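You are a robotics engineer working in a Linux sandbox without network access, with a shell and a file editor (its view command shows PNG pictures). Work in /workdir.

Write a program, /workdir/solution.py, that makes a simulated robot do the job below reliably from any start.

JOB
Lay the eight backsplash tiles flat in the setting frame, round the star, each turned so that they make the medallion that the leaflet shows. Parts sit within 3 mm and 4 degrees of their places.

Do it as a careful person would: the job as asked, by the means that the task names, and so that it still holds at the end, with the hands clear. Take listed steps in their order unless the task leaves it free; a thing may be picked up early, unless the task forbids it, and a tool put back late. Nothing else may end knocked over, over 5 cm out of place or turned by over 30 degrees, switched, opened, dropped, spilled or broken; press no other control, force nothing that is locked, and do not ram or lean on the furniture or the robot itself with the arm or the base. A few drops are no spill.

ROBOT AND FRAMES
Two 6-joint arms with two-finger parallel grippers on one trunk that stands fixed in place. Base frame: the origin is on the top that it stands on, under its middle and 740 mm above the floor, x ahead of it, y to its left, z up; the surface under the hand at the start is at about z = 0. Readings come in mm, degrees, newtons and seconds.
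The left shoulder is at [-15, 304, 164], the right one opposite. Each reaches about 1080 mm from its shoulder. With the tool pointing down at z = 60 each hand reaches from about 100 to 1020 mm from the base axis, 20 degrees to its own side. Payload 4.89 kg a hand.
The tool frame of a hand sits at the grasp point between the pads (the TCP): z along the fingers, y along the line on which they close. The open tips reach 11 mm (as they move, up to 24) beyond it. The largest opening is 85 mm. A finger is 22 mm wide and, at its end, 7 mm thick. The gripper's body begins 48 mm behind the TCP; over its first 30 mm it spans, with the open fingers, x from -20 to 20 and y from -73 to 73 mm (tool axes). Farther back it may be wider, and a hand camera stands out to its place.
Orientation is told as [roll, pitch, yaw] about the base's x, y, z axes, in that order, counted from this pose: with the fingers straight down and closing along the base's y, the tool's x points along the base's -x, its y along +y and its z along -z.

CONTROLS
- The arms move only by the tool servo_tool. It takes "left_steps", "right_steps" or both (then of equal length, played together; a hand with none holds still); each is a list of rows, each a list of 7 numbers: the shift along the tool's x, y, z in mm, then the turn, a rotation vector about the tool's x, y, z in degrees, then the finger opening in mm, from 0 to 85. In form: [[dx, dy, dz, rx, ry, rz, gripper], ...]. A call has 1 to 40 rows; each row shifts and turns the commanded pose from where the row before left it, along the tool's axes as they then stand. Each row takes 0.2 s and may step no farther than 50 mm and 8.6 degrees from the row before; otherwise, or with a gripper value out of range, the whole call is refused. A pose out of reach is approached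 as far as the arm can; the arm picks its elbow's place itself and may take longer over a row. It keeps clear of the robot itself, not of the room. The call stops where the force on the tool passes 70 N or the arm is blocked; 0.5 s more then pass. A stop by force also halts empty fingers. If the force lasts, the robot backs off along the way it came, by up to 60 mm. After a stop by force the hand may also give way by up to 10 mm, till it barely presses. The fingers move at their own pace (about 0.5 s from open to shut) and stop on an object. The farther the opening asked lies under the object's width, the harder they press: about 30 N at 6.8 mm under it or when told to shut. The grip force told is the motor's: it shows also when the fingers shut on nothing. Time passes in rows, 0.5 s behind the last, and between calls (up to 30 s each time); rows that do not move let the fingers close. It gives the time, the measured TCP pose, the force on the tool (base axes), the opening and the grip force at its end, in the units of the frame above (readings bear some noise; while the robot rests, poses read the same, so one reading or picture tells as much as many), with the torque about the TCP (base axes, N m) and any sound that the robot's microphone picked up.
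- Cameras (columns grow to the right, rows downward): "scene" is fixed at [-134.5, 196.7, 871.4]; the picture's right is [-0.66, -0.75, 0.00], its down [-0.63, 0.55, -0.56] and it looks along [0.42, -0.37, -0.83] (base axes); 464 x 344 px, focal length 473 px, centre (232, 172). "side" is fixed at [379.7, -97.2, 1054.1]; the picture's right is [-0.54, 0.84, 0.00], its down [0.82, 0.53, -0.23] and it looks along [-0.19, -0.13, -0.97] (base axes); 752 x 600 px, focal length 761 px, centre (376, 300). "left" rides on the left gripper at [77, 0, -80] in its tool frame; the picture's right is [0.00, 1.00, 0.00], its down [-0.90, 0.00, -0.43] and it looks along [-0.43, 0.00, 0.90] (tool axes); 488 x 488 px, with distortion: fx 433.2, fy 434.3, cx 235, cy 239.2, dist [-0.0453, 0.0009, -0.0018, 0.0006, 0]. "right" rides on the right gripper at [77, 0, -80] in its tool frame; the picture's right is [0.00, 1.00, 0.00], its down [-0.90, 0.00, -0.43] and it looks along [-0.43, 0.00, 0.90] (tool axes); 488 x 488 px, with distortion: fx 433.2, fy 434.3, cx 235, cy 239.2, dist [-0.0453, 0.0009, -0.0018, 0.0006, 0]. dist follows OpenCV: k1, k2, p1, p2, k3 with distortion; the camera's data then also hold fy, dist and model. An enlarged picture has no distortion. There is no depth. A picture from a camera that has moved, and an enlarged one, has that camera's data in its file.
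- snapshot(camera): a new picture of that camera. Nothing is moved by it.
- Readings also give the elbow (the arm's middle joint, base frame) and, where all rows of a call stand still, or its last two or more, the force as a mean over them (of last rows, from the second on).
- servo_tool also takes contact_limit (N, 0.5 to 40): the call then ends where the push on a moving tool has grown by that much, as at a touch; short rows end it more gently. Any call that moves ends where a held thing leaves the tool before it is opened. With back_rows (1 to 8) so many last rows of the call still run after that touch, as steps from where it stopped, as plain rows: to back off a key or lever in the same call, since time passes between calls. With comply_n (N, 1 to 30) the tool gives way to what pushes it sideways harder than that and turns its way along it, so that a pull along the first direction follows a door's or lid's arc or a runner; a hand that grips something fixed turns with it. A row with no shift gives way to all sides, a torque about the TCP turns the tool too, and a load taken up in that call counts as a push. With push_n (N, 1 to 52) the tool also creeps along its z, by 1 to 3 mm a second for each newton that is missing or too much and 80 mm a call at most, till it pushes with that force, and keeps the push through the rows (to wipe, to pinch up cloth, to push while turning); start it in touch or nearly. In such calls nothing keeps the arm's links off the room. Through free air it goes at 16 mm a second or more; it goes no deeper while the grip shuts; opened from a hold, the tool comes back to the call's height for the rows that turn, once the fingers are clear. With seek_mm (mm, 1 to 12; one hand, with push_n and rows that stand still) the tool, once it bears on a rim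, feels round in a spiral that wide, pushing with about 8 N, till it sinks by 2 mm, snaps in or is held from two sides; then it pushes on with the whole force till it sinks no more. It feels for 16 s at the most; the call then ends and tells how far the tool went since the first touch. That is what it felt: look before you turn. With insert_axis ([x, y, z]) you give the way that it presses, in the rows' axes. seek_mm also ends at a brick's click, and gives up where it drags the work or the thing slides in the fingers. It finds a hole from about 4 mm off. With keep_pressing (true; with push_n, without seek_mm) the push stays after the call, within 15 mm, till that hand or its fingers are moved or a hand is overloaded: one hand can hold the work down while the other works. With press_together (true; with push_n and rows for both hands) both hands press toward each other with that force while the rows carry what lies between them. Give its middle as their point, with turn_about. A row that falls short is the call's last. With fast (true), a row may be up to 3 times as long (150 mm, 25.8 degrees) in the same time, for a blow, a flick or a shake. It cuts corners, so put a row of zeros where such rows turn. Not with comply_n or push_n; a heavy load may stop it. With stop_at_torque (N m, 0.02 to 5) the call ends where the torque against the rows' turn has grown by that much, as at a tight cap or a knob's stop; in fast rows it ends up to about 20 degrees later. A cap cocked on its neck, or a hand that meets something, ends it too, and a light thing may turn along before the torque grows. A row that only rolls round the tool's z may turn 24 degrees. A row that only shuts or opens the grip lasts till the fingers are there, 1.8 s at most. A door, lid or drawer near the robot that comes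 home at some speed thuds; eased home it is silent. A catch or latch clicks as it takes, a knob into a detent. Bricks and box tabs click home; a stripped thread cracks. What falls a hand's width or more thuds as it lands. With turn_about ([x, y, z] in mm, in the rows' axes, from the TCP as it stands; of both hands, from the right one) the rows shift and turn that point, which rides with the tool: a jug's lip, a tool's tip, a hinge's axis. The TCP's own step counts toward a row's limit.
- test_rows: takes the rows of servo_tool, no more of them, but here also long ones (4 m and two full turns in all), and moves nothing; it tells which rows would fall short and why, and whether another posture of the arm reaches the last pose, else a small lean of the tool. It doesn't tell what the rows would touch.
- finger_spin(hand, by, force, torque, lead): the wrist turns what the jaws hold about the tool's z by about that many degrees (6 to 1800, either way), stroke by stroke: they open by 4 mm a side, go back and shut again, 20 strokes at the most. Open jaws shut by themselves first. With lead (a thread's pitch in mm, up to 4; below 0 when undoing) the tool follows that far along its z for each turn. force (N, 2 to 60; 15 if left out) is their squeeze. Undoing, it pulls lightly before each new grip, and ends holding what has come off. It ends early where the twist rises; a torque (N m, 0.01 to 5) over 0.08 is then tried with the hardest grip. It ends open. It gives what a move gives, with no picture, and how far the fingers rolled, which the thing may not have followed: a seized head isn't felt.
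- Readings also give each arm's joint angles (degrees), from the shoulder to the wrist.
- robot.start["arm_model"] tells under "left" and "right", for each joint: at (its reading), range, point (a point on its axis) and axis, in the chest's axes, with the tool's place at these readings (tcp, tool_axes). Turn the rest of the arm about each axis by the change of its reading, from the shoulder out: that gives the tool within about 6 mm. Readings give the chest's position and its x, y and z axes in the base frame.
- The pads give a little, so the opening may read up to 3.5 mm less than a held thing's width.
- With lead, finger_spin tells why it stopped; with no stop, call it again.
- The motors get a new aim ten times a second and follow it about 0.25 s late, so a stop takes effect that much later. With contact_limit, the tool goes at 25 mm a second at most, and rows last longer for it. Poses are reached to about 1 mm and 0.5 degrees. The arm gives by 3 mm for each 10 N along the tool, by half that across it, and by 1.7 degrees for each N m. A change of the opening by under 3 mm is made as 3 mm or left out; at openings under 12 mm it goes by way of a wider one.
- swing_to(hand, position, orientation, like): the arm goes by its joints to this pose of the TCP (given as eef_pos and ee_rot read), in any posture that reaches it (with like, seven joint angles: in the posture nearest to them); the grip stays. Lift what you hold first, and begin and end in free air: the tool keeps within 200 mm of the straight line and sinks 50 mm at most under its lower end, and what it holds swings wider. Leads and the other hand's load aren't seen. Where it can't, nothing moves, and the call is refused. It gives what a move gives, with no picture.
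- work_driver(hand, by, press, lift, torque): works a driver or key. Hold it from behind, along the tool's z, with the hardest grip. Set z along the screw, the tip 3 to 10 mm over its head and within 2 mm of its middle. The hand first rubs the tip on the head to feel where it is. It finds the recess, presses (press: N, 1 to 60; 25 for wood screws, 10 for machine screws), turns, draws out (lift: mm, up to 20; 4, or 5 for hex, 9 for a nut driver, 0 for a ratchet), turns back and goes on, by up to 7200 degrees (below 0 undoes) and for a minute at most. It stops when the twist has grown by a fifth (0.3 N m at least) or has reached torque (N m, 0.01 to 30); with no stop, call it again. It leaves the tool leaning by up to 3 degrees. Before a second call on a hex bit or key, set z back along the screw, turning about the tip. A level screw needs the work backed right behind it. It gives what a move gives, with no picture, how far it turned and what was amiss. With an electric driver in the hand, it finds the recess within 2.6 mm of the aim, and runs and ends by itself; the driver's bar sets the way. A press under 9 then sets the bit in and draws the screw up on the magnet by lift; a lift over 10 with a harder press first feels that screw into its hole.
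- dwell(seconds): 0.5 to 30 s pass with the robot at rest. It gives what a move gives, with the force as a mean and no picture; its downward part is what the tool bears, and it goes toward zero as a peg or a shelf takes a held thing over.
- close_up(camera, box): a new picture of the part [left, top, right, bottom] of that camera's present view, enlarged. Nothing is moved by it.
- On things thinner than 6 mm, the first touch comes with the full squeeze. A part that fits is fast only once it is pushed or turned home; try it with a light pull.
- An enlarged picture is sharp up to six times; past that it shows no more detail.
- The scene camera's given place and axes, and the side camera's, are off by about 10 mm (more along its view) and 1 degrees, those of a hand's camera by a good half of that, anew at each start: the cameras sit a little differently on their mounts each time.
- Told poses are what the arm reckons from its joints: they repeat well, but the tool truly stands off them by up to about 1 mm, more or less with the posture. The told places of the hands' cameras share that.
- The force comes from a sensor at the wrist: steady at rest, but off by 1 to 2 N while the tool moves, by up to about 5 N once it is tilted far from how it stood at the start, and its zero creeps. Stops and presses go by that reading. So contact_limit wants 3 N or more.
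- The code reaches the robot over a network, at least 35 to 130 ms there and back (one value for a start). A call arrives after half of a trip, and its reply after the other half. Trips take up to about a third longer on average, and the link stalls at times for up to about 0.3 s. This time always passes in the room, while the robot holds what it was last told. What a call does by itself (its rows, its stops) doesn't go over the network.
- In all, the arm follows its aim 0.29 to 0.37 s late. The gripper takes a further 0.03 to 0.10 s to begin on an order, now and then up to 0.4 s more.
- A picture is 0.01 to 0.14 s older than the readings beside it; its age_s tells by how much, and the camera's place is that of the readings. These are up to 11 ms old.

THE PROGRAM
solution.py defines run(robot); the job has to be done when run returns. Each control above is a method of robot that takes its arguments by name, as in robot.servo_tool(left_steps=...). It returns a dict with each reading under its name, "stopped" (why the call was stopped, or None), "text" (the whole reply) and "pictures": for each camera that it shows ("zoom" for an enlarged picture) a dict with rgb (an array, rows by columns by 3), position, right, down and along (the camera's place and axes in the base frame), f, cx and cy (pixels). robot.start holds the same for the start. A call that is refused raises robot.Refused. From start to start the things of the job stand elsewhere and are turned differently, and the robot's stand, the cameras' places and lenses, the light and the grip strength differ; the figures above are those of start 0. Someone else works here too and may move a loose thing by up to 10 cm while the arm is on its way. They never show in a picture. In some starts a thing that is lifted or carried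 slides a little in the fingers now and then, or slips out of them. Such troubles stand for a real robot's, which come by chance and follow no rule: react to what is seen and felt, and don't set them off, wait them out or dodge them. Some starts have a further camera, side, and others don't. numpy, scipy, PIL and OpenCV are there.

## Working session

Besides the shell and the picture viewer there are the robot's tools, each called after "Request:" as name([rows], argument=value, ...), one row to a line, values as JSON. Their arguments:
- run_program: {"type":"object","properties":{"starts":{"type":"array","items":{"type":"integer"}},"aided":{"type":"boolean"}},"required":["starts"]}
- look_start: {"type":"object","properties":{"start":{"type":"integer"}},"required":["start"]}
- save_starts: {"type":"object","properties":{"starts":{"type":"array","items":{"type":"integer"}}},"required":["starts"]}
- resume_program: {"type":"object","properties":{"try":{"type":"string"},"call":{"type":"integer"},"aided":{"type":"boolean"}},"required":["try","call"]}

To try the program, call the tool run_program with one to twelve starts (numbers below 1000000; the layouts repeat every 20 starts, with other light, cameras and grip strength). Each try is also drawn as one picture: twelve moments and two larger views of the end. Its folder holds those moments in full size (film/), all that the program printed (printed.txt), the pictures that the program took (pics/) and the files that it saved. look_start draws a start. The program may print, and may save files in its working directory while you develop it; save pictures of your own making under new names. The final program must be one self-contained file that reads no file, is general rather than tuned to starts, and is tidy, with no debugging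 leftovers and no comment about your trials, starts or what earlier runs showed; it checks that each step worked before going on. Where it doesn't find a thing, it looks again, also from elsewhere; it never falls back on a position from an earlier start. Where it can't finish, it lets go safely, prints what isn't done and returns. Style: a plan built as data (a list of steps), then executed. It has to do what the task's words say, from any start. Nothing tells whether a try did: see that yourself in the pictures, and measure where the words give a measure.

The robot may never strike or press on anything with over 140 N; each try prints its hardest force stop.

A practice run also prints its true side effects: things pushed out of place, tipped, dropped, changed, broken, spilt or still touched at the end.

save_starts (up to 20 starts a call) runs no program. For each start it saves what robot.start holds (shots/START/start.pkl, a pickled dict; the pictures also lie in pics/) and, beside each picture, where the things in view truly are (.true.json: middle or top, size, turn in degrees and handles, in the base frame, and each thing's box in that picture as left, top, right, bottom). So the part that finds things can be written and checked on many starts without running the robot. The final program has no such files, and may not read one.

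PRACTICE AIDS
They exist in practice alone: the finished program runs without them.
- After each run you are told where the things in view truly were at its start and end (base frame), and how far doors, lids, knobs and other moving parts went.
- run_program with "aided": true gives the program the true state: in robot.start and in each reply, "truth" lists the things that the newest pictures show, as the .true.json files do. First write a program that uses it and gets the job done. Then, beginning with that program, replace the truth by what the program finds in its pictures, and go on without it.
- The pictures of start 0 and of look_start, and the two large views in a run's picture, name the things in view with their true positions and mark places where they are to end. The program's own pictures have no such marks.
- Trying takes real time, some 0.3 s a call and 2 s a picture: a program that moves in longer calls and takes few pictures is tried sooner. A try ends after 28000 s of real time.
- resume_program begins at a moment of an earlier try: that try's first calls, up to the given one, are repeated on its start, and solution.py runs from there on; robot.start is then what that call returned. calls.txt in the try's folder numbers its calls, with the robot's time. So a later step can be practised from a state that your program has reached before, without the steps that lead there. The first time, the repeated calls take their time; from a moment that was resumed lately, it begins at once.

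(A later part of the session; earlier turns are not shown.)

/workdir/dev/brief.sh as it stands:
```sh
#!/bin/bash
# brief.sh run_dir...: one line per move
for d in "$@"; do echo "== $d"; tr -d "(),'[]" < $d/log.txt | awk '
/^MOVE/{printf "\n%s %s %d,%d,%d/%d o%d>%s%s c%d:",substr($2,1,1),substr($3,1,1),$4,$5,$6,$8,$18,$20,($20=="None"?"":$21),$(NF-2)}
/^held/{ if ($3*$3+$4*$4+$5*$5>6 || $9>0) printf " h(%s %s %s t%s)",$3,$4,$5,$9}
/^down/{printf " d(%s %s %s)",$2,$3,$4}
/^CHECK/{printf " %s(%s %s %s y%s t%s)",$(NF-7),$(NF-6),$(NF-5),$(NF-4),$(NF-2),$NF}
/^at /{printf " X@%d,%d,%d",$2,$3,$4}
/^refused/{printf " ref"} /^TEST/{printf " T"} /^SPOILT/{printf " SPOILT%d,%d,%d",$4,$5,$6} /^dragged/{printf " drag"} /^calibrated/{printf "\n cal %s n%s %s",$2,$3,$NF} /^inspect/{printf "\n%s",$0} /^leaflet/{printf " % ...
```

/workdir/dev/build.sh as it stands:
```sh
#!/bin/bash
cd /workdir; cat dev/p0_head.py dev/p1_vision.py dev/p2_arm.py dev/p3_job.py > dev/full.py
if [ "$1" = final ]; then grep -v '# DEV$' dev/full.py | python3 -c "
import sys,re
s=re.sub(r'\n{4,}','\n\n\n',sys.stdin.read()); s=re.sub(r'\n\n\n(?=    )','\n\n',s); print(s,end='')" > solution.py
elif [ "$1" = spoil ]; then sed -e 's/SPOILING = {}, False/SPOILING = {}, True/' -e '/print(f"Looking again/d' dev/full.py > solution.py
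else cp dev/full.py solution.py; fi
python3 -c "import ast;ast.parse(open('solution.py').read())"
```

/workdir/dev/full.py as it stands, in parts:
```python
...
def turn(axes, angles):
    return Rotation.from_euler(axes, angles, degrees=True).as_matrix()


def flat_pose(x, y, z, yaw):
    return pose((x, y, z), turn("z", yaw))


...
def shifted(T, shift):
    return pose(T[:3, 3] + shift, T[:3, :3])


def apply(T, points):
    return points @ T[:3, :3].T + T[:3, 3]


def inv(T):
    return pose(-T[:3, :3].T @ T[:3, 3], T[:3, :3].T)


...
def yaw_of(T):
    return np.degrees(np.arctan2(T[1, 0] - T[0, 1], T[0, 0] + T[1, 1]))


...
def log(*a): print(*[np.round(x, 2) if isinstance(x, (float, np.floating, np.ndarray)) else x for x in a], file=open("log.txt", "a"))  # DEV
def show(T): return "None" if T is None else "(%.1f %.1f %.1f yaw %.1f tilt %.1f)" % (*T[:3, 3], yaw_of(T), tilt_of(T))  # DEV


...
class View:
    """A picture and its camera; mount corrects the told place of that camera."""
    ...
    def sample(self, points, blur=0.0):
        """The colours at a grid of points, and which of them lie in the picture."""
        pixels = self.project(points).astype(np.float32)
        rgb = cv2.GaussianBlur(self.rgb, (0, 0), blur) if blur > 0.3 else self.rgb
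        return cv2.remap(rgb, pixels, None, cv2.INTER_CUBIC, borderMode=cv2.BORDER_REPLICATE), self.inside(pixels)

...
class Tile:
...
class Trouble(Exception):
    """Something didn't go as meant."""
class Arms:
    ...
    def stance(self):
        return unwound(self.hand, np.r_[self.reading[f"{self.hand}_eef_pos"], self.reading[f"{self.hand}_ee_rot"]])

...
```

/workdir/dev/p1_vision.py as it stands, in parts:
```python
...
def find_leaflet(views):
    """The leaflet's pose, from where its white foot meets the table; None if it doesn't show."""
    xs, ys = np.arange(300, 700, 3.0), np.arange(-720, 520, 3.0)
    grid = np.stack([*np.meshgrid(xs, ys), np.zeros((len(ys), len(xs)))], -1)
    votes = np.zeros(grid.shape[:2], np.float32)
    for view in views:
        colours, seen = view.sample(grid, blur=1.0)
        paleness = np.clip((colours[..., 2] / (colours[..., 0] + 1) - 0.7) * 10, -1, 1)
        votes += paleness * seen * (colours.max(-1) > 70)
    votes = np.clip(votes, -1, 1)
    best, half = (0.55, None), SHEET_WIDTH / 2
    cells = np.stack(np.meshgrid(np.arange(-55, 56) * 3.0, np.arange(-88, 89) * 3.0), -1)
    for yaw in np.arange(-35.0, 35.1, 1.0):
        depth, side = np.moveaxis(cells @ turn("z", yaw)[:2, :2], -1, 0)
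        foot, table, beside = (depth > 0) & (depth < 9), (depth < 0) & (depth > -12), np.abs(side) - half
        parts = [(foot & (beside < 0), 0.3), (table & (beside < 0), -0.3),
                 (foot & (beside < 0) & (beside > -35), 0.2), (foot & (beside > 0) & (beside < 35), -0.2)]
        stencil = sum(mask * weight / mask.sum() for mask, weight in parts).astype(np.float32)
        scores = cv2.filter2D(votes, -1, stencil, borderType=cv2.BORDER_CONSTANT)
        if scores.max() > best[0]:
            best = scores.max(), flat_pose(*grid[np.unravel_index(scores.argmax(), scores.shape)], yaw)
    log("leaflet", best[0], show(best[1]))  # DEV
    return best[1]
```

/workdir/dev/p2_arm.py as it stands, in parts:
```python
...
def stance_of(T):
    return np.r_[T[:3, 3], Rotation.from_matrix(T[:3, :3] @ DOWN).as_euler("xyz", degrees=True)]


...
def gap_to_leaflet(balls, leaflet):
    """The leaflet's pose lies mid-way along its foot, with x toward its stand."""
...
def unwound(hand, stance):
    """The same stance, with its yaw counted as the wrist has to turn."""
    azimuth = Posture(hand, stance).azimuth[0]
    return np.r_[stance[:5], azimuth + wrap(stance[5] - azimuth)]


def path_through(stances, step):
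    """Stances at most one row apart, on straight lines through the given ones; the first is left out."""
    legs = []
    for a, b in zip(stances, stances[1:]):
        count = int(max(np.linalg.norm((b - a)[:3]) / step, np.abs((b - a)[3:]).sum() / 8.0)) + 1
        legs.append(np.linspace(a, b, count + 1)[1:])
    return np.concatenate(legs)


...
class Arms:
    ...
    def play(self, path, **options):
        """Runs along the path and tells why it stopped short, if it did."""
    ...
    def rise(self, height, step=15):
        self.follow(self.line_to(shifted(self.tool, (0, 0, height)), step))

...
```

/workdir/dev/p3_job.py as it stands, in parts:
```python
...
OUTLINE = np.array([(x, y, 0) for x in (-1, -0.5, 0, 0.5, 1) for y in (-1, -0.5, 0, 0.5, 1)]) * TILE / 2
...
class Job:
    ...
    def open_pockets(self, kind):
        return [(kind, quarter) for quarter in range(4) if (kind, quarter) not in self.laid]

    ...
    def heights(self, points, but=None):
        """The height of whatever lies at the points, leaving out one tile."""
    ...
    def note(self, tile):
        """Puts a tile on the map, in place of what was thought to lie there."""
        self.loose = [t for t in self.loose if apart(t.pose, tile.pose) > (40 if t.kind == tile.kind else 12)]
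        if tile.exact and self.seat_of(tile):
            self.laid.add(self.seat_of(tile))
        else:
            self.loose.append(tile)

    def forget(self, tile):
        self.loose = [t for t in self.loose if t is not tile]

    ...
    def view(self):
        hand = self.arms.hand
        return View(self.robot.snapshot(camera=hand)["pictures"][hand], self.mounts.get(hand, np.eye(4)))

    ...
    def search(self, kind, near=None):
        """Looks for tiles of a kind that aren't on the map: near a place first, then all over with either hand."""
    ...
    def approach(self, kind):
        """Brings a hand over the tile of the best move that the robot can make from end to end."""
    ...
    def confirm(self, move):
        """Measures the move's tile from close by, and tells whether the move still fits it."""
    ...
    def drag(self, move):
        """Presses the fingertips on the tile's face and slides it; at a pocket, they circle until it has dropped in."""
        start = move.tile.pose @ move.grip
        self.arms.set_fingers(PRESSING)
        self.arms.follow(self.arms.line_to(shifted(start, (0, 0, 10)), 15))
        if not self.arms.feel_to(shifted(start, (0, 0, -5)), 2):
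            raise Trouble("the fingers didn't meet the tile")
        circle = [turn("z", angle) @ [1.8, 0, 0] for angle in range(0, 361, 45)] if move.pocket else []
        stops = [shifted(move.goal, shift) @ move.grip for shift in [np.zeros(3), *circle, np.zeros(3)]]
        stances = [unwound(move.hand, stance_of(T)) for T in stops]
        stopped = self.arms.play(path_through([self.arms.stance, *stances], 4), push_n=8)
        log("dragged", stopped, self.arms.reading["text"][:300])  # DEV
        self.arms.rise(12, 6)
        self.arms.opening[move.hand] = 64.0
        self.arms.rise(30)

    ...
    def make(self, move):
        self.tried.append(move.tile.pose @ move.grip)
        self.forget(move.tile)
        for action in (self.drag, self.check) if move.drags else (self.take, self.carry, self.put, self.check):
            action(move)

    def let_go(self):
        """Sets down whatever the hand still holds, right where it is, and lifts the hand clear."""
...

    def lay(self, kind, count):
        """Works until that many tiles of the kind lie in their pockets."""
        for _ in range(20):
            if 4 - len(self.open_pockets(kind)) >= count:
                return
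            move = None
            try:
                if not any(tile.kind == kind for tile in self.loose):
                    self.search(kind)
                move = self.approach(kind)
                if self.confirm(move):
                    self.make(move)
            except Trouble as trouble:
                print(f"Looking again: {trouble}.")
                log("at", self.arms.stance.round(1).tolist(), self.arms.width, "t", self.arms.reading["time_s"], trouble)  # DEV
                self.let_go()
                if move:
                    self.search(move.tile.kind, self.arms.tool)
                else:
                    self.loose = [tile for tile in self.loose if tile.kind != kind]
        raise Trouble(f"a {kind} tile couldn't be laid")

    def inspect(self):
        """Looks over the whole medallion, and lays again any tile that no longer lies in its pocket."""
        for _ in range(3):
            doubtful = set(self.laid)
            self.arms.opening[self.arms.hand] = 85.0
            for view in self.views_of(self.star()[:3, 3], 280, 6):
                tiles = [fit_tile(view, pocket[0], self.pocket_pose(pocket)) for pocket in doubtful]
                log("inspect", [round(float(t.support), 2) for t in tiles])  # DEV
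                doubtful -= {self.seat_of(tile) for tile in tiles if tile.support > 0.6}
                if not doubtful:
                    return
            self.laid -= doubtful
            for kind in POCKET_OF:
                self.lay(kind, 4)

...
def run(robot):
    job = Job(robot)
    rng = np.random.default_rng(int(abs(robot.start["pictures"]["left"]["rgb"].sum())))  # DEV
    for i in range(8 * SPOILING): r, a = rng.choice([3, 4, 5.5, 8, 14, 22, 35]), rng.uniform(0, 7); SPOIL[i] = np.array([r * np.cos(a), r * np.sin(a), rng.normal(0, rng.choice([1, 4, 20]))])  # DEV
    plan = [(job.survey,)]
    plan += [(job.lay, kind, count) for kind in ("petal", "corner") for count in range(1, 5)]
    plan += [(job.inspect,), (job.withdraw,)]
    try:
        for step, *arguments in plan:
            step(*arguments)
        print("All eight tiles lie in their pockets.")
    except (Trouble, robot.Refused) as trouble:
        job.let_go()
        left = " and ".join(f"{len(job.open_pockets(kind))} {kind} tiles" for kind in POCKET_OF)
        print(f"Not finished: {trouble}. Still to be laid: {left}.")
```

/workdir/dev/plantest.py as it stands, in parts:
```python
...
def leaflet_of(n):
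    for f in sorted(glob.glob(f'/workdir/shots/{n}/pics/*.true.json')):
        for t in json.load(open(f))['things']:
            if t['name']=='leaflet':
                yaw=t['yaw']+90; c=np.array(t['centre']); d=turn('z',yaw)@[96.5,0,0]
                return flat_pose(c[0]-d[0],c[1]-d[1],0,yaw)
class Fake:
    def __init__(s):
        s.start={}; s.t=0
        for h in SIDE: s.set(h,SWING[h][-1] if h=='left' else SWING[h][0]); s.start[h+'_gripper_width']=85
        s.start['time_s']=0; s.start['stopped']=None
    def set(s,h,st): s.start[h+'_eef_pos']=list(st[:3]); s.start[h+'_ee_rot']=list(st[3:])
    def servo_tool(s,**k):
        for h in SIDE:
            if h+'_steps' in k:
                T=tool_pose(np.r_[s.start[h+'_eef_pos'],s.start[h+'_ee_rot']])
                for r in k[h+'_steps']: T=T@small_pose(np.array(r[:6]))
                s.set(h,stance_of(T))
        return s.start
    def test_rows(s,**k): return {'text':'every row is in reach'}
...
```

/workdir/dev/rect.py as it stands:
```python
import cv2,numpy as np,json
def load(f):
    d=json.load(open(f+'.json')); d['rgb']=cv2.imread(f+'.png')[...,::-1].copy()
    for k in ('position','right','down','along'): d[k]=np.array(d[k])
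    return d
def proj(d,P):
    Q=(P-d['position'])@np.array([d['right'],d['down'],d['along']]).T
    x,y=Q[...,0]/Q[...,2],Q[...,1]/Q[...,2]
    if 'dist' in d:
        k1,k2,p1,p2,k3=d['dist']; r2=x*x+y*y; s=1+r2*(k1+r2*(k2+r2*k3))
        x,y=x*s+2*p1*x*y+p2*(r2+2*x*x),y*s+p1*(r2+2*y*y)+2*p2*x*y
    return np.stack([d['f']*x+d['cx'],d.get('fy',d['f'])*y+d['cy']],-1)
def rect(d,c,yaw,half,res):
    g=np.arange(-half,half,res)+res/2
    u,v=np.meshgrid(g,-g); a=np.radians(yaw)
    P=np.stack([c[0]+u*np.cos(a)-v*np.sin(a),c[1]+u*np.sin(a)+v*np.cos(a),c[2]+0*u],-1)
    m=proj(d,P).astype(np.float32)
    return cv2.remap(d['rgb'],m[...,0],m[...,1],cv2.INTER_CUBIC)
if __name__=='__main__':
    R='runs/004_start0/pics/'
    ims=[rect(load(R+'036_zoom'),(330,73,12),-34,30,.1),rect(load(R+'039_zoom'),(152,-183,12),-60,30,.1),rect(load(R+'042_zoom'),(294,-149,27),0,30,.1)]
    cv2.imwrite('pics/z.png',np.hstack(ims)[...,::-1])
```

```bash
cd /workdir; python3 - <<'E'
p='dev/p3_job.py'; s=open(p).read()
def between(a,b,new):
    global s
    i=s.index(a); j=s.index(b,i) if b else len(s)
    s=s[:i]+new+s[j:]
between("        circle = [turn(","        self.arms.rise(12, 6)",'''        before, after = (flat_pose(*T[:2, 3], 0, yaw_of(T)) for T in (move.tile.pose, move.goal))
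        end = after @ inv(before) @ self.arms.tool
        circle = [turn("z", angle) @ [1.8, 0, 0] for angle in range(0, 361, 45)] if move.pocket else []
        stances = [unwound(move.hand, stance_of(shifted(end, shift))) for shift in [np.zeros(3), *circle]]
        stopped = self.arms.play(path_through([self.arms.stance, *stances], 2, 2), push_n=5)
        log("dragged", stopped)  # DEV
''')
s=s.replace("stopped = self.arms.play(path_through([self.arms.stance, *stances], 2, 2), push_n=5)\n        log(\"dragged\", stopped)  # DEV","self.arms.play(path_through([self.arms.stance, *stances], 2, 2), push_n=5)\n        log(\"dragged\", self.arms.reading[\"stopped\"])  # DEV")
open(p,'w').write(s)
p='dev/p2_arm.py'; s=open(p).read()
s=s.replace("def path_through(stances, step):","def path_through(stances, step, turn_step=8.0):").replace("np.abs((b - a)[3:]).sum() / 8.0","np.abs((b - a)[3:]).sum() / turn_step")
open(p,'w').write(s)
E
dev/build.sh
cat > dev/mc.py <<'E'
from plantest import *
S.log=lambda *a:None
rng=np.random.default_rng(int(sys.argv[1])); N=int(sys.argv[2]); t0=time.time(); cnt=0; kinds={}
while cnt<N and time.time()-t0<500:
    n=rng.integers(20); r,j=make(n); t=j.loose[rng.integers(8)]
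    d=turn('z',rng.uniform(0,360))@[rng.uniform(55,100),0,0]
    T=shifted(t.pose,d)@flat_pose(0,0,0,rng.uniform(-20,20))
    pts=apply(T,OUTLINE*1.1)
    if j.heights(pts,t).max()>0: continue
    b=np.column_stack([pts[:,:2],np.zeros((len(pts),2))])
    if gap_to_leaflet(b,j.arms.leaflet)<3: continue
    if min(np.hypot(pts[:,0]-60,np.abs(pts[:,1])-420).min()-80,np.hypot(pts[:,0],pts[:,1]).min()-48)<0: continue
    cnt+=1; t.pose=T; t.exact=True
    j.loose=[u for u in j.loose if u is t or u.kind!=t.kind]
    out=[]; t1=time.time()
    try:
        for _ in range(5):
            m=j.approach(t.kind); j.forget(m.tile)
            out.append(('drag' if m.drags else 'lay' if m.pocket else 'shift')+('' if m.tile.kind==t.kind else '-other'))
            r.set(m.hand,stance_of(shifted(m.goal@m.grip,(0,0,40))))
            if m.pocket: break
            j.note(Tile(m.tile.kind,m.goal,1.0))
    except Trouble as e: out.append('FAIL')
    k=' '.join(out); kinds[k]=kinds.get(k,0)+1
    if k not in('lay','shift lay') or time.time()-t1>8: print(n,T[:2,3].round(),round(yaw_of(T)),k,'%.0fs'%(time.time()-t1),'rb %.0f'%np.hypot(T[0,3]-60,abs(T[1,3])-420),'leaf',apply(inv(j.arms.leaflet),T[:3,3])[:2].round(),flush=True)
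print(cnt,kinds)
E
cd dev; (python3 mc.py 1 900 > /tmp/a.txt 2>&1 & python3 mc.py 2 900 > /tmp/b.txt 2>&1; wait); cat /tmp/a.txt /tmp/b.txt
```

```text
Traceback (most recent call last):
  File "/workdir/dev/mc.py", line 11, in <module>
    if gap_to_leaflet(b,j.arms.leaflet)<3: continue
       ~~~~~~~~~~~~~~^^^^^^^^^^^^^^^^^^
  File "/workdir/dev/full.py", line 435, in gap_to_leaflet
    x, y, z = np.moveaxis(apply(inv(leaflet), balls[..., :3]), -1, 0)
                                ~~~^^^^^^^^^
  File "/workdir/dev/full.py", line 49, in inv
    return pose(-T[:3, :3].T @ T[:3, 3], T[:3, :3].T)
                 ~^^^^^^^^
TypeError: 'NoneType' object is not subscriptable
Traceback (most recent call last):
  File "/workdir/dev/mc.py", line 11, in <module>
    if gap_to_leaflet(b,j.arms.leaflet)<3: continue
       ~~~~~~~~~~~~~~^^^^^^^^^^^^^^^^^^
  File "/workdir/dev/full.py", line 435, in gap_to_leaflet
    x, y, z = np.moveaxis(apply(inv(leaflet), balls[..., :3]), -1, 0)
                                ~~~^^^^^^^^^
  File "/workdir/dev/full.py", line 49, in inv
    return pose(-T[:3, :3].T @ T[:3, 3], T[:3, :3].T)
                 ~^^^^^^^^
TypeError: 'NoneType' object is not subscriptable
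```

```bash
cd /workdir; sed -i 's|^class Fake:|    return flat_pose(486,-162,0,9)\nclass Fake:|' dev/plantest.py; cd dev; (python3 mc.py 1 900 > /tmp/a.txt 2>&1 & python3 mc.py 2 900 > /tmp/b.txt 2>&1; wait); cat /tmp/a.txt /tmp/b.txt | sort -k1,1n | cut -c1-200 | head -90
```

```text
900 {'lay': 858, 'shift lay': 42}
900 {'lay': 862, 'shift lay': 38}
```

```bash
cd /workdir; cat > /tmp/c.py <<'E'
import sys,glob,os; sys.path.insert(0,'/workdir/dev')
from plantest import *
from rect import load
seen=set()
for d in sorted(glob.glob('/workdir/runs/0*_start*')):
    n=int(d.split('start')[-1])
    if n in seen or int(os.path.basename(d)[:3])<7 or not os.path.exists(d+'/pics'): continue
    fs=[f[:-4] for f in sorted(glob.glob(d+'/pics/*_right.png')) if not os.path.basename(f).startswith('000')][:3]
    if len(fs)<3: continue
    seen.add(n); L=leaflet_of(n%20); out=[]
    v=View(load(fs[1]))
    for xs in ((-40,-15),(4,10)):
        g=apply(L,np.stack([*np.meshgrid(np.linspace(*xs,6),np.linspace(-190,190,100)),np.zeros((100,6))],-1))
        c,s=v.sample(g,1.0); c=c[s]; r=c[:,2]/(c[:,0]+1)
        out.append('%s b%d'%(np.percentile(r,[10,50,90]).round(2),np.median(c.max(1))) if len(r) else '-')
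    print(n,*out,'whole %.2f'%np.percentile(v.rgb[...,2]/(v.rgb[...,0]+1),25))
E
python3 /tmp/c.py
```

```text
0 [0.42 0.44 0.47] b141 [0.82 0.89 0.91] b181 whole 0.45
1 [0.47 0.49 0.52] b169 [0.76 0.92 0.93] b199 whole 0.49
18 [0.45 0.61 0.97] b167 [0.52 0.76 0.88] b148 whole 0.48
2 [0.51 0.53 0.8 ] b135 [0.92 0.99 1.  ] b173 whole 0.53
3 [0.48 0.5  0.53] b181 [0.85 0.91 0.93] b218 whole 0.50
4 [0.48 0.5  0.69] b126 [0.71 0.94 0.95] b162 whole 0.49
5 [0.45 0.46 0.49] b128 [0.44 0.62 0.89] b100 whole 0.47
6 [0.46 0.48 0.7 ] b117 [0.71 0.93 0.94] b150 whole 0.48
7 [0.46 0.48 0.5 ] b159 [0.68 0.9  0.94] b194 whole 0.48
10 [0.48 0.5  0.54] b148 [0.57 0.93 0.94] b185 whole 0.50
11 [0.46 0.48 0.7 ] b119 [0.62 0.92 0.94] b151 whole 0.48
12 [0.5  0.52 0.72] b123 [0.61 0.84 1.  ] b121 whole 0.51
13 [0.48 0.51 0.71] b183 [0.75 0.91 0.92] b212 whole 0.50
8 [0.45 0.47 0.5 ] b145 [0.57 0.91 0.93] b189 whole 0.48
9 [0.45 0.48 0.66] b137 [0.54 0.87 0.92] b161 whole 0.47
14 [0.48 0.5  0.52] b159 [0.47 0.53 0.84] b119 whole 0.51
16 [0.47 0.5  0.81] b177 [0.53 0.82 0.93] b175 whole 0.49
19 [0.45 0.48 0.7 ] b145 [0.81 0.9  0.92] b183 whole 0.47
```

```bash
cd /workdir; python3 - <<'E'
p='dev/p1_vision.py'; s=open(p).read()
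s=s.replace('''        paleness = np.clip((colours[..., 2] / (colours[..., 0] + 1) - 0.7) * 10, -1, 1)
        votes += paleness * seen * (colours.max(-1) > 70)
''','''        wood = np.percentile(view.rgb[..., 2] / (view.rgb[..., 0] + 1), 25)
        paleness = np.clip((colours[..., 2] / (colours[..., 0] + 1) / wood - 1.42) * 5, -1, 1)
        votes += paleness * seen * (colours.max(-1) > 0.45 * np.median(view.rgb.max(-1)))
''')
open(p,'w').write(s)
p='dev/p3_job.py'; s=open(p).read()
def between(a,b,new):
    global s
    i=s.index(a); j=s.index(b,i) if b else len(s)
    s=s[:i]+new+s[j:]
between("    def lay(self","    def inspect(",'''    def lay(self, kind, count):
        """Works until that many tiles of the kind lie in their pockets."""
        lost = None
        for _ in range(20):
            if 4 - len(self.open_pockets(kind)) >= count:
                return
            move = None
            try:
                if lost:
                    self.search(*lost)
                if not any(tile.kind == kind for tile in self.loose):
                    self.search(kind)
                lost, move = None, self.approach(kind)
                if self.confirm(move):
                    self.make(move)
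            except Trouble as trouble:
                print(f"Looking again: {trouble}.")
                log("at", self.arms.stance.round(1).tolist(), self.arms.width, "t", self.arms.reading["time_s"], trouble)  # DEV
                self.let_go()
                lost = move and (move.tile.kind, self.arms.tool)
                if not move:
                    self.loose = [tile for tile in self.loose if tile.kind != kind]
        if 4 - len(self.open_pockets(kind)) < count:
            raise Trouble(f"a {kind} tile couldn't be laid")

''')
between('    plan = [(job.survey,)]',None,'''    plan = [("find the leaflet, the frame and the tiles", job.survey, ())]
    plan += [(f"lay {kind} tile {n}", job.lay, (kind, n)) for kind in ("petal", "corner") for n in range(1, 5)]
    plan += [("inspect the medallion", job.inspect, ()), ("take the hand away", job.withdraw, ())]
    for number, (_, step, arguments) in enumerate(plan):
        try:
            step(*arguments)
        except (Trouble, robot.Refused) as trouble:
            job.let_go()
            print(f"Stopped: {trouble}. Not done: {', '.join(name for name, _, _ in plan[number:])}.")
            return
    print("All eight tiles lie in their pockets, and the hands are clear.")
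''')
open(p,'w').write(s)
E
dev/build.sh spoil; cat > /tmp/l.py <<'E'
import sys,glob,os; sys.path.insert(0,'/workdir/dev')
from plantest import *
from rect import load
S.log=lambda *a: print(*[round(float(x),2) if isinstance(x,np.floating) else x for x in a],end=' ')
seen=set()
for d in sorted(glob.glob('/workdir/runs/0*_start*')):
    n=int(d.split('start')[-1])
    if n in seen or int(os.path.basename(d)[:3])<7 or not os.path.exists(d+'/pics'): continue
    fs=[f[:-4] for f in sorted(glob.glob(d+'/pics/*_right.png')) if not os.path.basename(f).startswith('000')][:3]
    if len(fs)<3: continue
    seen.add(n); print(n,end=' '); L=find_leaflet([View(load(f)) for f in fs]); print(show(inv(leaflet_of(n%20))@L))
E
python3 /tmp/l.py | awk '{print $1,$3,$11,$12,$15}' | tr '\n' ';'
```

```text
0 0.9 (-0.6 -4.3 -1.0;1 0.9 (-3.3 -0.8 0.0;18 0.85 (7.8 -12.0 0.0;2 0.83 (2.4 0.1 0.0;3 0.86 (1.0 -1.7 1.0;4 0.91 (-3.5 -2.0 0.0;5 0.86 (7.6 4.6 0.0;6 0.89 (-3.2 1.6 0.0;7 0.8 (3.5 0.2 0.0;10 0.87 (-6.4 -2.0 -1.0;11 0.78 (-4.5 -0.5 0.0;12 0.89 (-8.8 0.7 0.0;13 0.83 (1.0 0.0 0.0;8 0.88 (-3.3 2.6 0.0;9 0.89 (-7.9 -4.5 0.0;14 0.84 (9.4 -0.0 0.0;16 0.84 (6.8 8.1 0.0;19 0.88 (-1.7 4.0 0.0;
```

Request:
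run_program(starts=[15,17,1007,1018,1002,1004])

```text
start 15: the program ran to its end; ended at 563 s after 405 calls; force stops 0; side effects: none; picture: runs/016_start15/film.png
truly, at the start (base frame, mm): petal tile middle [309.0, 182.0, 6.0], turned 32.0 degrees; petal tile middle [403.0, -348.0, 6.0], turned -3.0 degrees; petal tile middle [105.0, 179.0, 6.0], turned -167.0 degrees; petal tile middle [188.0, -470.0, 6.0], turned -75.0 degrees; corner tile middle [265.0, -349.0, 6.0], turned -147.0 degrees; corner tile middle [362.0, 50.0, 6.0], turned 178.0 degrees; corner tile middle [248.0, 1.0, 6.0], turned 177.0 degrees; corner tile middle [91.0, -263.0, 6.0], turned -36.0 degrees; leaflet middle [568.0, -33.0, 133.0], turned -100.0 degrees
truly, at the end (base frame, mm): petal tile middle [295.0, -94.0, 21.0], turned 0.0 degrees; petal tile middle [295.0, -207.0, 21.0], turned -180.0 degrees; petal tile middle [239.0, -150.0, 21.0], turned 90.0 degrees; petal tile middle [351.0, -150.0, 21.0], turned -90.0 degrees; corner tile middle [352.0, -208.0, 21.0], turned -180.0 degrees; corner tile middle [239.0, -92.0, 21.0], turned 0.0 degrees; corner tile middle [351.0, -93.0, 21.0], turned -90.0 degrees; corner tile middle [238.0, -206.0, 21.0], turned 90.0 degrees; leaflet middle [575.0, -25.0, 133.0], turned -99.0 degrees
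All eight tiles lie in their pockets, and the hands are clear.

start 17: the program ran to its end; ended at 752 s after 488 calls; force stops 0; side effects: none; picture: runs/016_start17/film.png
truly, at the start (base frame, mm): petal tile middle [253.0, 25.0, 6.0], turned 100.0 degrees; petal tile middle [237.0, -344.0, 6.0], turned 8.0 degrees; petal tile middle [375.0, 134.0, 6.0], turned 134.0 degrees; petal tile middle [267.0, -547.0, 6.0], turned 122.0 degrees; corner tile middle [134.0, -154.0, 6.0], turned 35.0 degrees; corner tile middle [121.0, 80.0, 6.0], turned -36.0 degrees; corner tile middle [244.0, 212.0, 6.0], turned 31.0 degrees; corner tile middle [400.0, -329.0, 6.0], turned -88.0 degrees; leaflet middle [549.0, -190.0, 133.0], turned -90.0 degrees
truly, at the end (base frame, mm): petal tile middle [238.0, -150.0, 21.0], turned 90.0 degrees; petal tile middle [296.0, -208.0, 21.0], turned 180.0 degrees; petal tile middle [296.0, -93.0, 21.0], turned 1.0 degrees; petal tile middle [353.0, -149.0, 21.0], turned -90.0 degrees; corner tile middle [352.0, -93.0, 21.0], turned -89.0 degrees; corner tile middle [239.0, -93.0, 21.0], turned 0.0 degrees; corner tile middle [238.0, -207.0, 21.0], turned 89.0 degrees; corner tile middle [353.0, -208.0, 21.0], turned 179.0 degrees
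All eight tiles lie in their pockets, and the hands are clear.

start 1007: the program ran to its end; ended at 730 s after 478 calls; force stops 0; side effects: none; picture: runs/016_start1007/film.png
truly, at the start (base frame, mm): petal tile middle [244.0, 147.0, 6.0], turned 143.0 degrees; petal tile middle [27.0, -255.0, 6.0], turned 159.0 degrees; petal tile middle [359.0, 220.0, 6.0], turned -132.0 degrees; petal tile middle [273.0, -396.0, 6.0], turned 4.0 degrees; corner tile middle [176.0, -301.0, 6.0], turned -47.0 degrees; corner tile middle [65.0, 87.0, 6.0], turned 116.0 degrees; corner tile middle [103.0, 233.0, 6.0], turned 137.0 degrees; corner tile middle [328.0, -275.0, 6.0], turned -163.0 degrees; leaflet middle [528.0, -183.0, 133.0], turned -88.0 degrees
truly, at the end (base frame, mm): petal tile middle [246.0, -44.0, 21.0], turned 0.0 degrees; petal tile middle [245.0, -158.0, 21.0], turned 180.0 degrees; petal tile middle [302.0, -99.0, 21.0], turned -90.0 degrees; petal tile middle [189.0, -100.0, 21.0], turned 90.0 degrees; corner tile middle [189.0, -156.0, 21.0], turned 90.0 degrees; corner tile middle [188.0, -43.0, 21.0], turned 1.0 degrees; corner tile middle [302.0, -43.0, 21.0], turned -90.0 degrees; corner tile middle [302.0, -156.0, 21.0], turned 180.0 degrees; leaflet middle [528.0, -183.0, 133.0], turned -88.0 degrees
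All eight tiles lie in their pockets, and the hands are clear.

start 1018: the program ran to its end; ended at 695 s after 471 calls; force stops 0; side effects: none; picture: runs/016_start1018/film.png
truly, at the start (base frame, mm): petal tile middle [89.0, -25.0, 6.0], turned -93.0 degrees; petal tile middle [118.0, -121.0, 6.0], turned 111.0 degrees; petal tile middle [350.0, 250.0, 6.0], turned -103.0 degrees; petal tile middle [92.0, -306.0, 6.0], turned 44.0 degrees; corner tile middle [276.0, -302.0, 6.0], turned 6.0 degrees; corner tile middle [410.0, 61.0, 6.0], turned 64.0 degrees; corner tile middle [193.0, 44.0, 6.0], turned 159.0 degrees; corner tile middle [298.0, -526.0, 6.0], turned -130.0 degrees; leaflet middle [553.0, -240.0, 133.0], turned -74.0 degrees
truly, at the end (base frame, mm): petal tile middle [294.0, -207.0, 21.0], turned 180.0 degrees; petal tile middle [238.0, -150.0, 21.0], turned 90.0 degrees; petal tile middle [352.0, -150.0, 21.0], turned -91.0 degrees; petal tile middle [295.0, -93.0, 21.0], turned 0.0 degrees; corner tile middle [239.0, -208.0, 21.0], turned 90.0 degrees; corner tile middle [351.0, -93.0, 21.0], turned -91.0 degrees; corner tile middle [239.0, -93.0, 21.0], turned 0.0 degrees; corner tile middle [351.0, -207.0, 21.0], turned 180.0 degrees; leaflet middle [553.0, -240.0, 133.0], turned -74.0 degrees
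All eight tiles lie in their pockets, and the hands are clear.

start 1002: the program ran to its end; ended at 498 s after 353 calls; force stops 0; side effects: none; picture: runs/016_start1002/film.png
truly, at the start (base frame, mm): petal tile middle [163.0, -177.0, 6.0], turned 154.0 degrees; petal tile middle [385.0, -242.0, 6.0], turned 123.0 degrees; petal tile middle [402.0, 217.0, 6.0], turned 130.0 degrees; petal tile middle [202.0, -424.0, 6.0], turned -143.0 degrees; corner tile middle [257.0, -307.0, 6.0], turned -7.0 degrees; corner tile middle [165.0, 104.0, 6.0], turned -41.0 degrees; corner tile middle [374.0, 325.0, 6.0], turned -83.0 degrees; corner tile middle [368.0, -415.0, 6.0], turned 176.0 degrees; leaflet middle [589.0, -104.0, 133.0], turned -93.0 degrees
truly, at the end (base frame, mm): petal tile middle [238.0, -49.0, 21.0], turned 90.0 degrees; petal tile middle [295.0, -107.0, 21.0], turned -180.0 degrees; petal tile middle [295.0, 7.0, 21.0], turned 0.0 degrees; petal tile middle [351.0, -51.0, 21.0], turned -90.0 degrees; corner tile middle [239.0, -106.0, 21.0], turned 90.0 degrees; corner tile middle [237.0, 6.0, 21.0], turned 0.0 degrees; corner tile middle [352.0, 6.0, 21.0], turned -90.0 degrees; corner tile middle [353.0, -108.0, 21.0], turned 180.0 degrees
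All eight tiles lie in their pockets, and the hands are clear.

start 1004: the program ran to its end; ended at 736 s after 523 calls; force stops 0; side effects: none; picture: runs/016_start1004/film.png
truly, at the start (base frame, mm): petal tile middle [259.0, 190.0, 6.0], turned 168.0 degrees; petal tile middle [267.0, -455.0, 6.0], turned 91.0 degrees; petal tile middle [282.0, 92.0, 6.0], turned 81.0 degrees; petal tile middle [518.0, -385.0, 6.0], turned -169.0 degrees; corner tile middle [136.0, -238.0, 6.0], turned -70.0 degrees; corner tile middle [143.0, -4.0, 6.0], turned -139.0 degrees; corner tile middle [320.0, 13.0, 6.0], turned -89.0 degrees; corner tile middle [308.0, -341.0, 6.0], turned -145.0 degrees; leaflet middle [598.0, -55.0, 133.0], turned -90.0 degrees
truly, at the end (base frame, mm): petal tile middle [238.0, -151.0, 21.0], turned 90.0 degrees; petal tile middle [351.0, -150.0, 21.0], turned -90.0 degrees; petal tile middle [296.0, -94.0, 21.0], turned 0.0 degrees; petal tile middle [295.0, -207.0, 21.0], turned 180.0 degrees; corner tile middle [237.0, -208.0, 21.0], turned 90.0 degrees; corner tile middle [239.0, -93.0, 21.0], turned 0.0 degrees; corner tile middle [351.0, -93.0, 21.0], turned -90.0 degrees; corner tile middle [353.0, -208.0, 21.0], turned 180.0 degrees
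All eight tiles lie in their pockets, and the hands are clear.
```

```bash
cd /workdir; dev/brief.sh runs/016_start15 | cut -c1-170; grep -h "^at " runs/016*/log.txt | grep -v "test drop" | cut -c1-160; grep -c dragged runs/016*/log.txt
```

```text
== runs/016_start15
 leaflet 0.85 471.0 -21.0 0.0 yaw -10.0 tilt 0.0
 cal right n6 0.21 leaflet 0.87 474.0 -15.0 0.0 yaw -10.0 tilt 0.0
r p 402,-346,12/-2 o64>petal3 c26: SPOILT33,-8,-38 X@384,-157,58
r p 405,-155,23/-131 o64>petal3 c50:
r p 408,-158,23/-131 o64>None c33: d(0.1 0.9 0.0) False(-0.3 -0.4 0.0 y0.2 t0.0)
r p 399,-319,12/-131 o64>petal2 c18: d(-0.0 0.3 1.4) True(-0.2 0.5 -0.3 y0.1 t0.2)
r p 308,183,12/32 o64>petal0 c29: SPOILT-13,1,0 X@280,-92,59
r p 282,-93,31/0 o64>petal0 c1:
r p 282,-92,29/0 o20>petal0 c11: drag False(-12.6 0.4 2.4 y-0.1 t7.2)
r p 282,-92,29/0 o64>petal0 c31: d(-0.1 0.1 -0.1) True(0.0 -0.1 -0.8 y-0.1 t0.5)
r p 104,178,12/-167 o64>petal1 c42: SPOILT-7,-3,-3 X@232,-154,59
r p 230,-153,31/86 o64>petal1 c1:
r p 231,-153,31/86 o64>petal1 c1: d(-0.1 -0.0 3.1) True(0.1 -0.1 -0.8 y-0.1 t0.1)
r p 189,-469,12/-74 o64>None c68: d(-0.2 0.4 0.0) False(-0.5 0.9 0.0 y0.4 t0.0)
 cal left n6 0.33
l p 250,-444,12/-74 o64>petal3 c72: SPOILT21,3,3 X@373,-146,59
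l p 374,-145,31/-87 o64>petal3 c2:
l p 374,-145,31/-86 o64>petal3 c2: d(-0.6 -0.1 2.8) True(-0.3 0.4 -1.1 y0.3 t0.6)
l c 265,-347,12/-147 o64>corner2 c18: SPOILT17,30,3 X@369,-175,58
l c 367,-180,31/-175 o58>corner2 c32:
l c 368,-181,37/-176 o64>corner2 c3: d(-0.3 0.8 9.0) True(0.0 0.6 -0.5 y0.3 t0.5)
l c 247,2,12/176 o64>corner3 c20: SPOILT29,19,10 X@380,-73,59
l c 389,-73,28/-78 o64>corner3 c20:
l c 389,-73,30/-78 o64>corner3 c5: d(-0.1 -0.3 8.9) True(0.1 0.0 -0.7 y-0.0 t0.6)
l c 91,-262,12/-35 o64>corner1 c24: SPOILT-21,3,0 X@216,-204,58
l c 217,-203,31/91 o64>corner1 c2:
l c 217,-203,31/91 o64>corner1 c2: d(-0.2 0.0 9.4) True(-0.3 0.2 -1.0 y-0.1 t0.2)
l c 361,51,12/177 o64>corner0 c30: SPOILT6,5,0 X@244,-88,58
l c 236,-88,31/0 o20>corner0 c4:
l c 237,-88,29/0 o20>corner0 c4: drag True(0.8 1.1 -0.5 y-0.1 t0.2)
inspect 0.37 0.96 1.0 0.57 0.98 0.53 0.99 1.0
inspect 0.96 0.99 0.91
at [359.2, 220.1, 67.6, 0.1, 0.0, -41.8] 65.2 t 141.0 the tile isn't where it was seen
at [185.4, -303.6, 61.4, 1.1, -9.5, -135.3] 44.3 t 217.1 stopped in row 4 (left hand): the held thing left the tool; the commanded pose is now the measured one
runs/016_start1002/log.txt:6
runs/016_start1004/log.txt:23
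runs/016_start1007/log.txt:15
runs/016_start1018/log.txt:17
runs/016_start15/log.txt:2
runs/016_start17/log.txt:18
```

View /workdir/runs/016_start15/film.png

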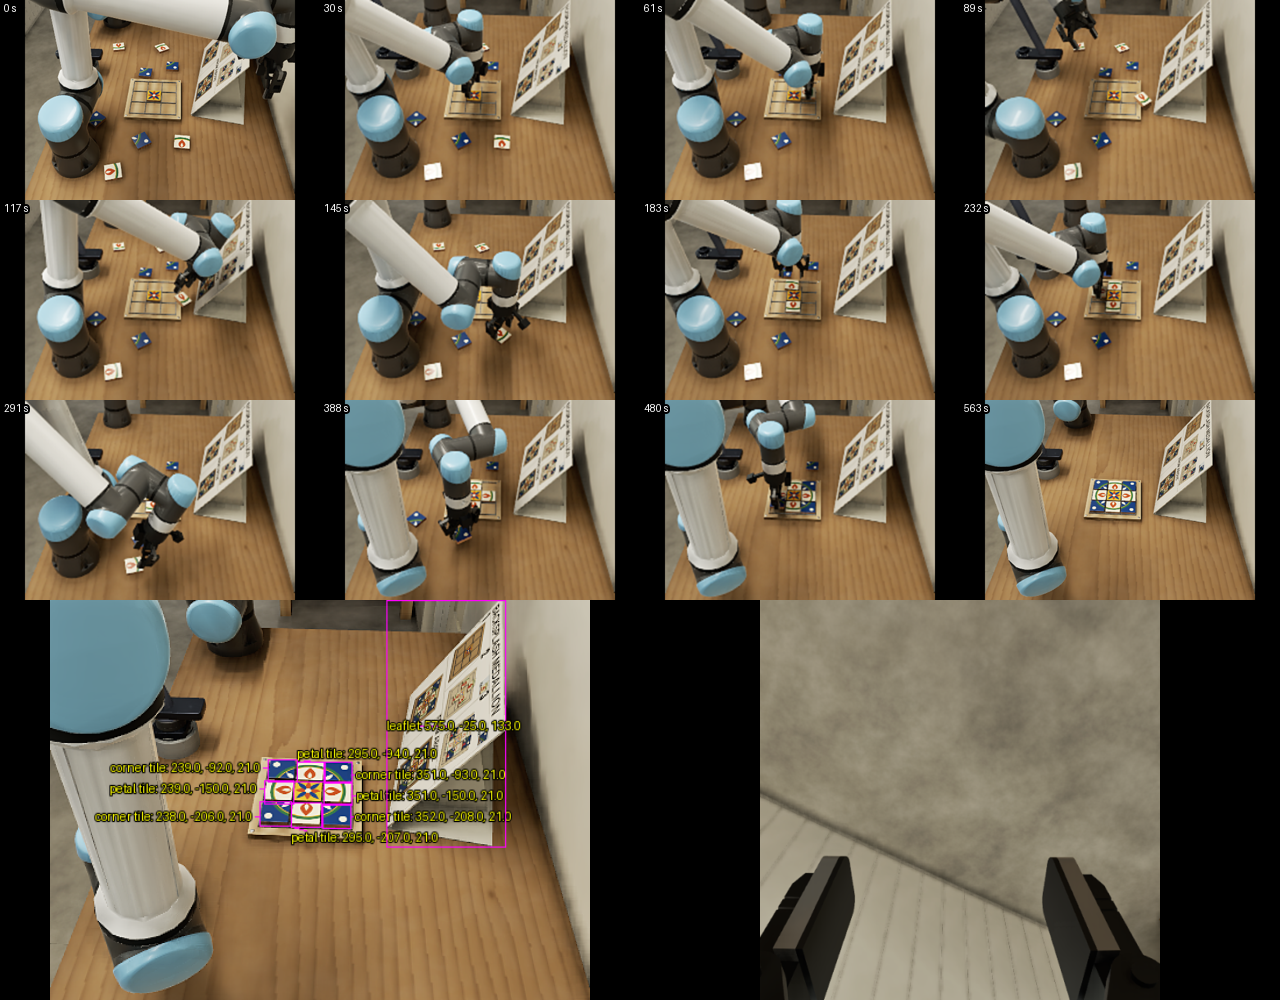

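```bash
cd /workdir; ls runs/016_start15/film; python3 - <<'E'
import cv2,glob,numpy as np
fs=sorted(glob.glob('runs/016_start15/film/*'))
ims=[cv2.imread(f) for f in fs]; h,w=ims[0].shape[:2]; print(h,w)
ref=ims[1][int(.45*h):int(.66*h),int(.80*w):int(.92*w)].astype(float)
for f,i in zip(fs,ims):
    if i.shape[:2]==(h,w): print(f[-14:],np.abs(i[int(.45*h):int(.66*h),int(.80*w):int(.92*w)]-ref).mean().round(1),end='; ')
E
echo; sed -n '/SPOILT/,/CHECK/p' runs/016_start15/log.txt | head -24 | cut -c1-200; dev/brief.sh runs/016_start1004 | grep "o20\|SPOILT" | cut -c1-110
```

```text
00_0s.png
01_30s.png
02_61s.png
03_89s.png
04_117s.png
05_145s.png
06_183s.png
07_232s.png
08_291s.png
09_388s.png
10_480s.png
11_563s.png
400 640
film/00_0s.png 21.4; ilm/01_30s.png 0.0; ilm/02_61s.png 3.8; ilm/03_89s.png 3.8; lm/04_117s.png 4.1; lm/05_145s.png 4.5; lm/06_183s.png 3.8; lm/07_232s.png 3.9; lm/08_291s.png 4.3; lm/09_388s.png 4.4; lm/10_480s.png 3.9; lm/11_563s.png 6.2; 
SPOILT ('petal', 3) [ 33.97  -8.41 -38.38]
at [384.4, -157.1, 58.7, 0.0, -0.2, -38.1] 61.9 t 63.7 test drop
seen petal (407.6 -157.8 21.5 yaw -132.0 tilt 21.3) 1.0
seen corner (359.8 51.6 12.0 yaw 178.3 tilt 0.0) 0.94
seen petal (407.8 -157.3 22.6 yaw -132.1 tilt 21.0) 1.0
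seen corner (246.8 1.7 12.0 yaw 177.0 tilt 0.0) 0.94
seen petal (407.8 -159.1 21.3 yaw -131.9 tilt 21.0) 1.0
seen corner (265.8 -348.2 12.0 yaw -146.9 tilt 0.0) 0.97
seen petal (408.8 -157.6 21.9 yaw -132.0 tilt 21.2) 0.98
seen corner (247.0 2.4 12.0 yaw 176.8 tilt 0.0) 0.98
seen corner (266.1 -347.6 12.0 yaw -146.9 tilt 0.0) 0.97
seen corner (247.3 2.4 12.0 yaw 176.8 tilt 0.0) 0.98
seen petal (408.3 -158.2 21.6 yaw -131.9 tilt 21.2) 1.0
seen corner (247.1 2.4 12.0 yaw 176.9 tilt 0.0) 1.0
seen corner (264.2 -348.5 12.0 yaw -147.0 tilt 0.0) 0.96
seen corner (264.6 -348.5 12.0 yaw -147.0 tilt 0.0) 0.91
seen petal (405.3 -155.7 23.3 yaw -131.9 tilt 21.0) 0.98
seen corner (264.2 -348.5 12.0 yaw -147.0 tilt 0.0) 0.94
seen petal (189.3 -469.1 12.0 yaw -74.8 tilt 0.0) 0.96
seen corner (265.2 -347.4 12.0 yaw -147.1 tilt 0.0) 0.98
seen corner (90.2 -262.4 12.0 yaw -35.2 tilt 0.0) 1.0
MOVE right petal (405.3 -155.7 23.3 yaw -131.9 tilt 21.0) tool [404, -150, 36, -14, 16, -44] 64.0 to ('petal', 3) (351.6 -149.4 27.0 yaw -89.7 tilt 0.0) 50.65 t 111.5
measure petal (408.1 -158.5 23.5 yaw -131.9 tilt 21.2) 1.0
MOVE right petal (408.1 -158.5 23.5 yaw -131.9 tilt 21.2) tool [398, -145, 40, -15, 16, -44] 64.0 to None (400.0 -320.0 12.0 yaw -131.9 tilt 0.0) 33.42 t 116.7
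r p 282,93,12/81 o64>petal0 c24: SPOILT14,-16,3 X@309,-110,58
r p 517,-382,12/-169 o64>petal2 c29: SPOILT0,2,-4 X@295,-202,59
r p 258,191,12/168 o64>petal1 c39: SPOILT13,1,-2 X@253,-150,58
r p 247,-149,32/89 o20>petal1 c8: drag False(0.3 -9.7 5.8 y-0.6 t15.5)
l p 267,-453,12/91 o64>petal3 c83: SPOILT-21,3,-19 X@328,-145,59
l c 319,12,12/-88 o64>corner3 c11: SPOILT-12,17,0 X@340,-75,59
l c 309,-339,12/-144 o64>corner2 c16: SPOILT13,4,10 X@364,-202,57
l c 362,-208,31/178 o20>corner2 c9:
l c 361,-208,29/178 o20>corner2 c8: drag False(-3.7 0.8 2.2 y-1.5 t5.8)
l c 356,-208,29/178 o20>corner2 c3: drag True(-1.0 1.1 0.0 y-0.2 t0.2)
l c 138,-239,12/-70 o64>corner1 c21: SPOILT2,-7,0 X@241,-213,58
l c 242,-215,31/89 o20>corner1 c7:
l c 242,-214,31/89 o20>corner1 c7: drag False(-3.4 -0.1 2.7 y1.3 t5.9)
l c 239,-211,29/91 o20>corner1 c3: drag False(-2.6 -0.4 2.5 y0.9 t5.6)
l c 240,-210,29/91 o20>corner1 c2: drag False(-2.4 -0.1 2.3 y0.7 t6.0)
l c 239,-210,29/90 o20>corner1 c2: drag False(-2.7 -0.1 2.2 y0.8 t6.1)
l c 239,-210,29/91 o20>corner1 c2: drag False(-3.2 -0.1 1.7 y0.2 t5.8)
l c 239,-211,28/90 o20>corner1 c3: drag True(-1.0 1.2 -0.1 y-0.0 t0.1)
l c 141,-4,12/-139 o64>corner0 c22: h(1.1 -1.3 -7.2 t0.0) SPOILT7,0,5 X@245,-94,66
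l c 241,-92,31/12 o20>corner0 c3:
l c 242,-92,33/12 o20>corner0 c3: drag False(4.0 -0.8 6.3 y9.1 t11.6)
l c 243,-95,33/9 o20>corner0 c4: drag False(0.8 -2.8 2.6 y3.1 t6.0)
l c 239,-97,29/3 o20>corner0 c2: drag False(0.8 -3.4 2.2 y2.2 t6.1)
l c 239,-98,29/2 o20>corner0 c3: drag False(0.8 -3.0 2.4 y1.4 t5.9)
l c 240,-97,29/1 o20>corner0 c3: drag False(0.8 -1.9 2.5 y1.0 t5.6)
l c 239,-96,29/1 o20>corner0 c2: drag False(0.2 -2.5 0.9 y0.8 t5.3)
l c 239,-97,27/1 o20>corner0 c2: drag False(0.7 -1.9 2.1 y0.5 t5.4)
l c 239,-96,29/0 o20>corner0 c2: drag False(0.7 -3.2 2.2 y0.4 t6.1)
l c 239,-98,29/0 o20>corner0 c3: drag False(0.5 -3.2 1.4 y0.4 t6.2)
l c 239,-98,28/0 o20>corner0 c3: drag False(0.5 -2.3 1.2 y0.1 t6.1)
l c 239,-97,28/0 o20>corner0 c37: drag False(0.6 -1.6 2.7 y0.2 t5.0)
l c 239,-96,29/0 o20>corner0 c36: drag False(1.0 -2.5 2.3 y-0.2 t6.0)
l c 240,-97,29/0 o20>corner0 c37: drag False(0.9 -3.2 2.4 y-0.1 t5.7)
l c 240,-98,29/0 o20>corner0 c38: drag False(1.1 -3.2 2.8 y0.0 t6.1)
```

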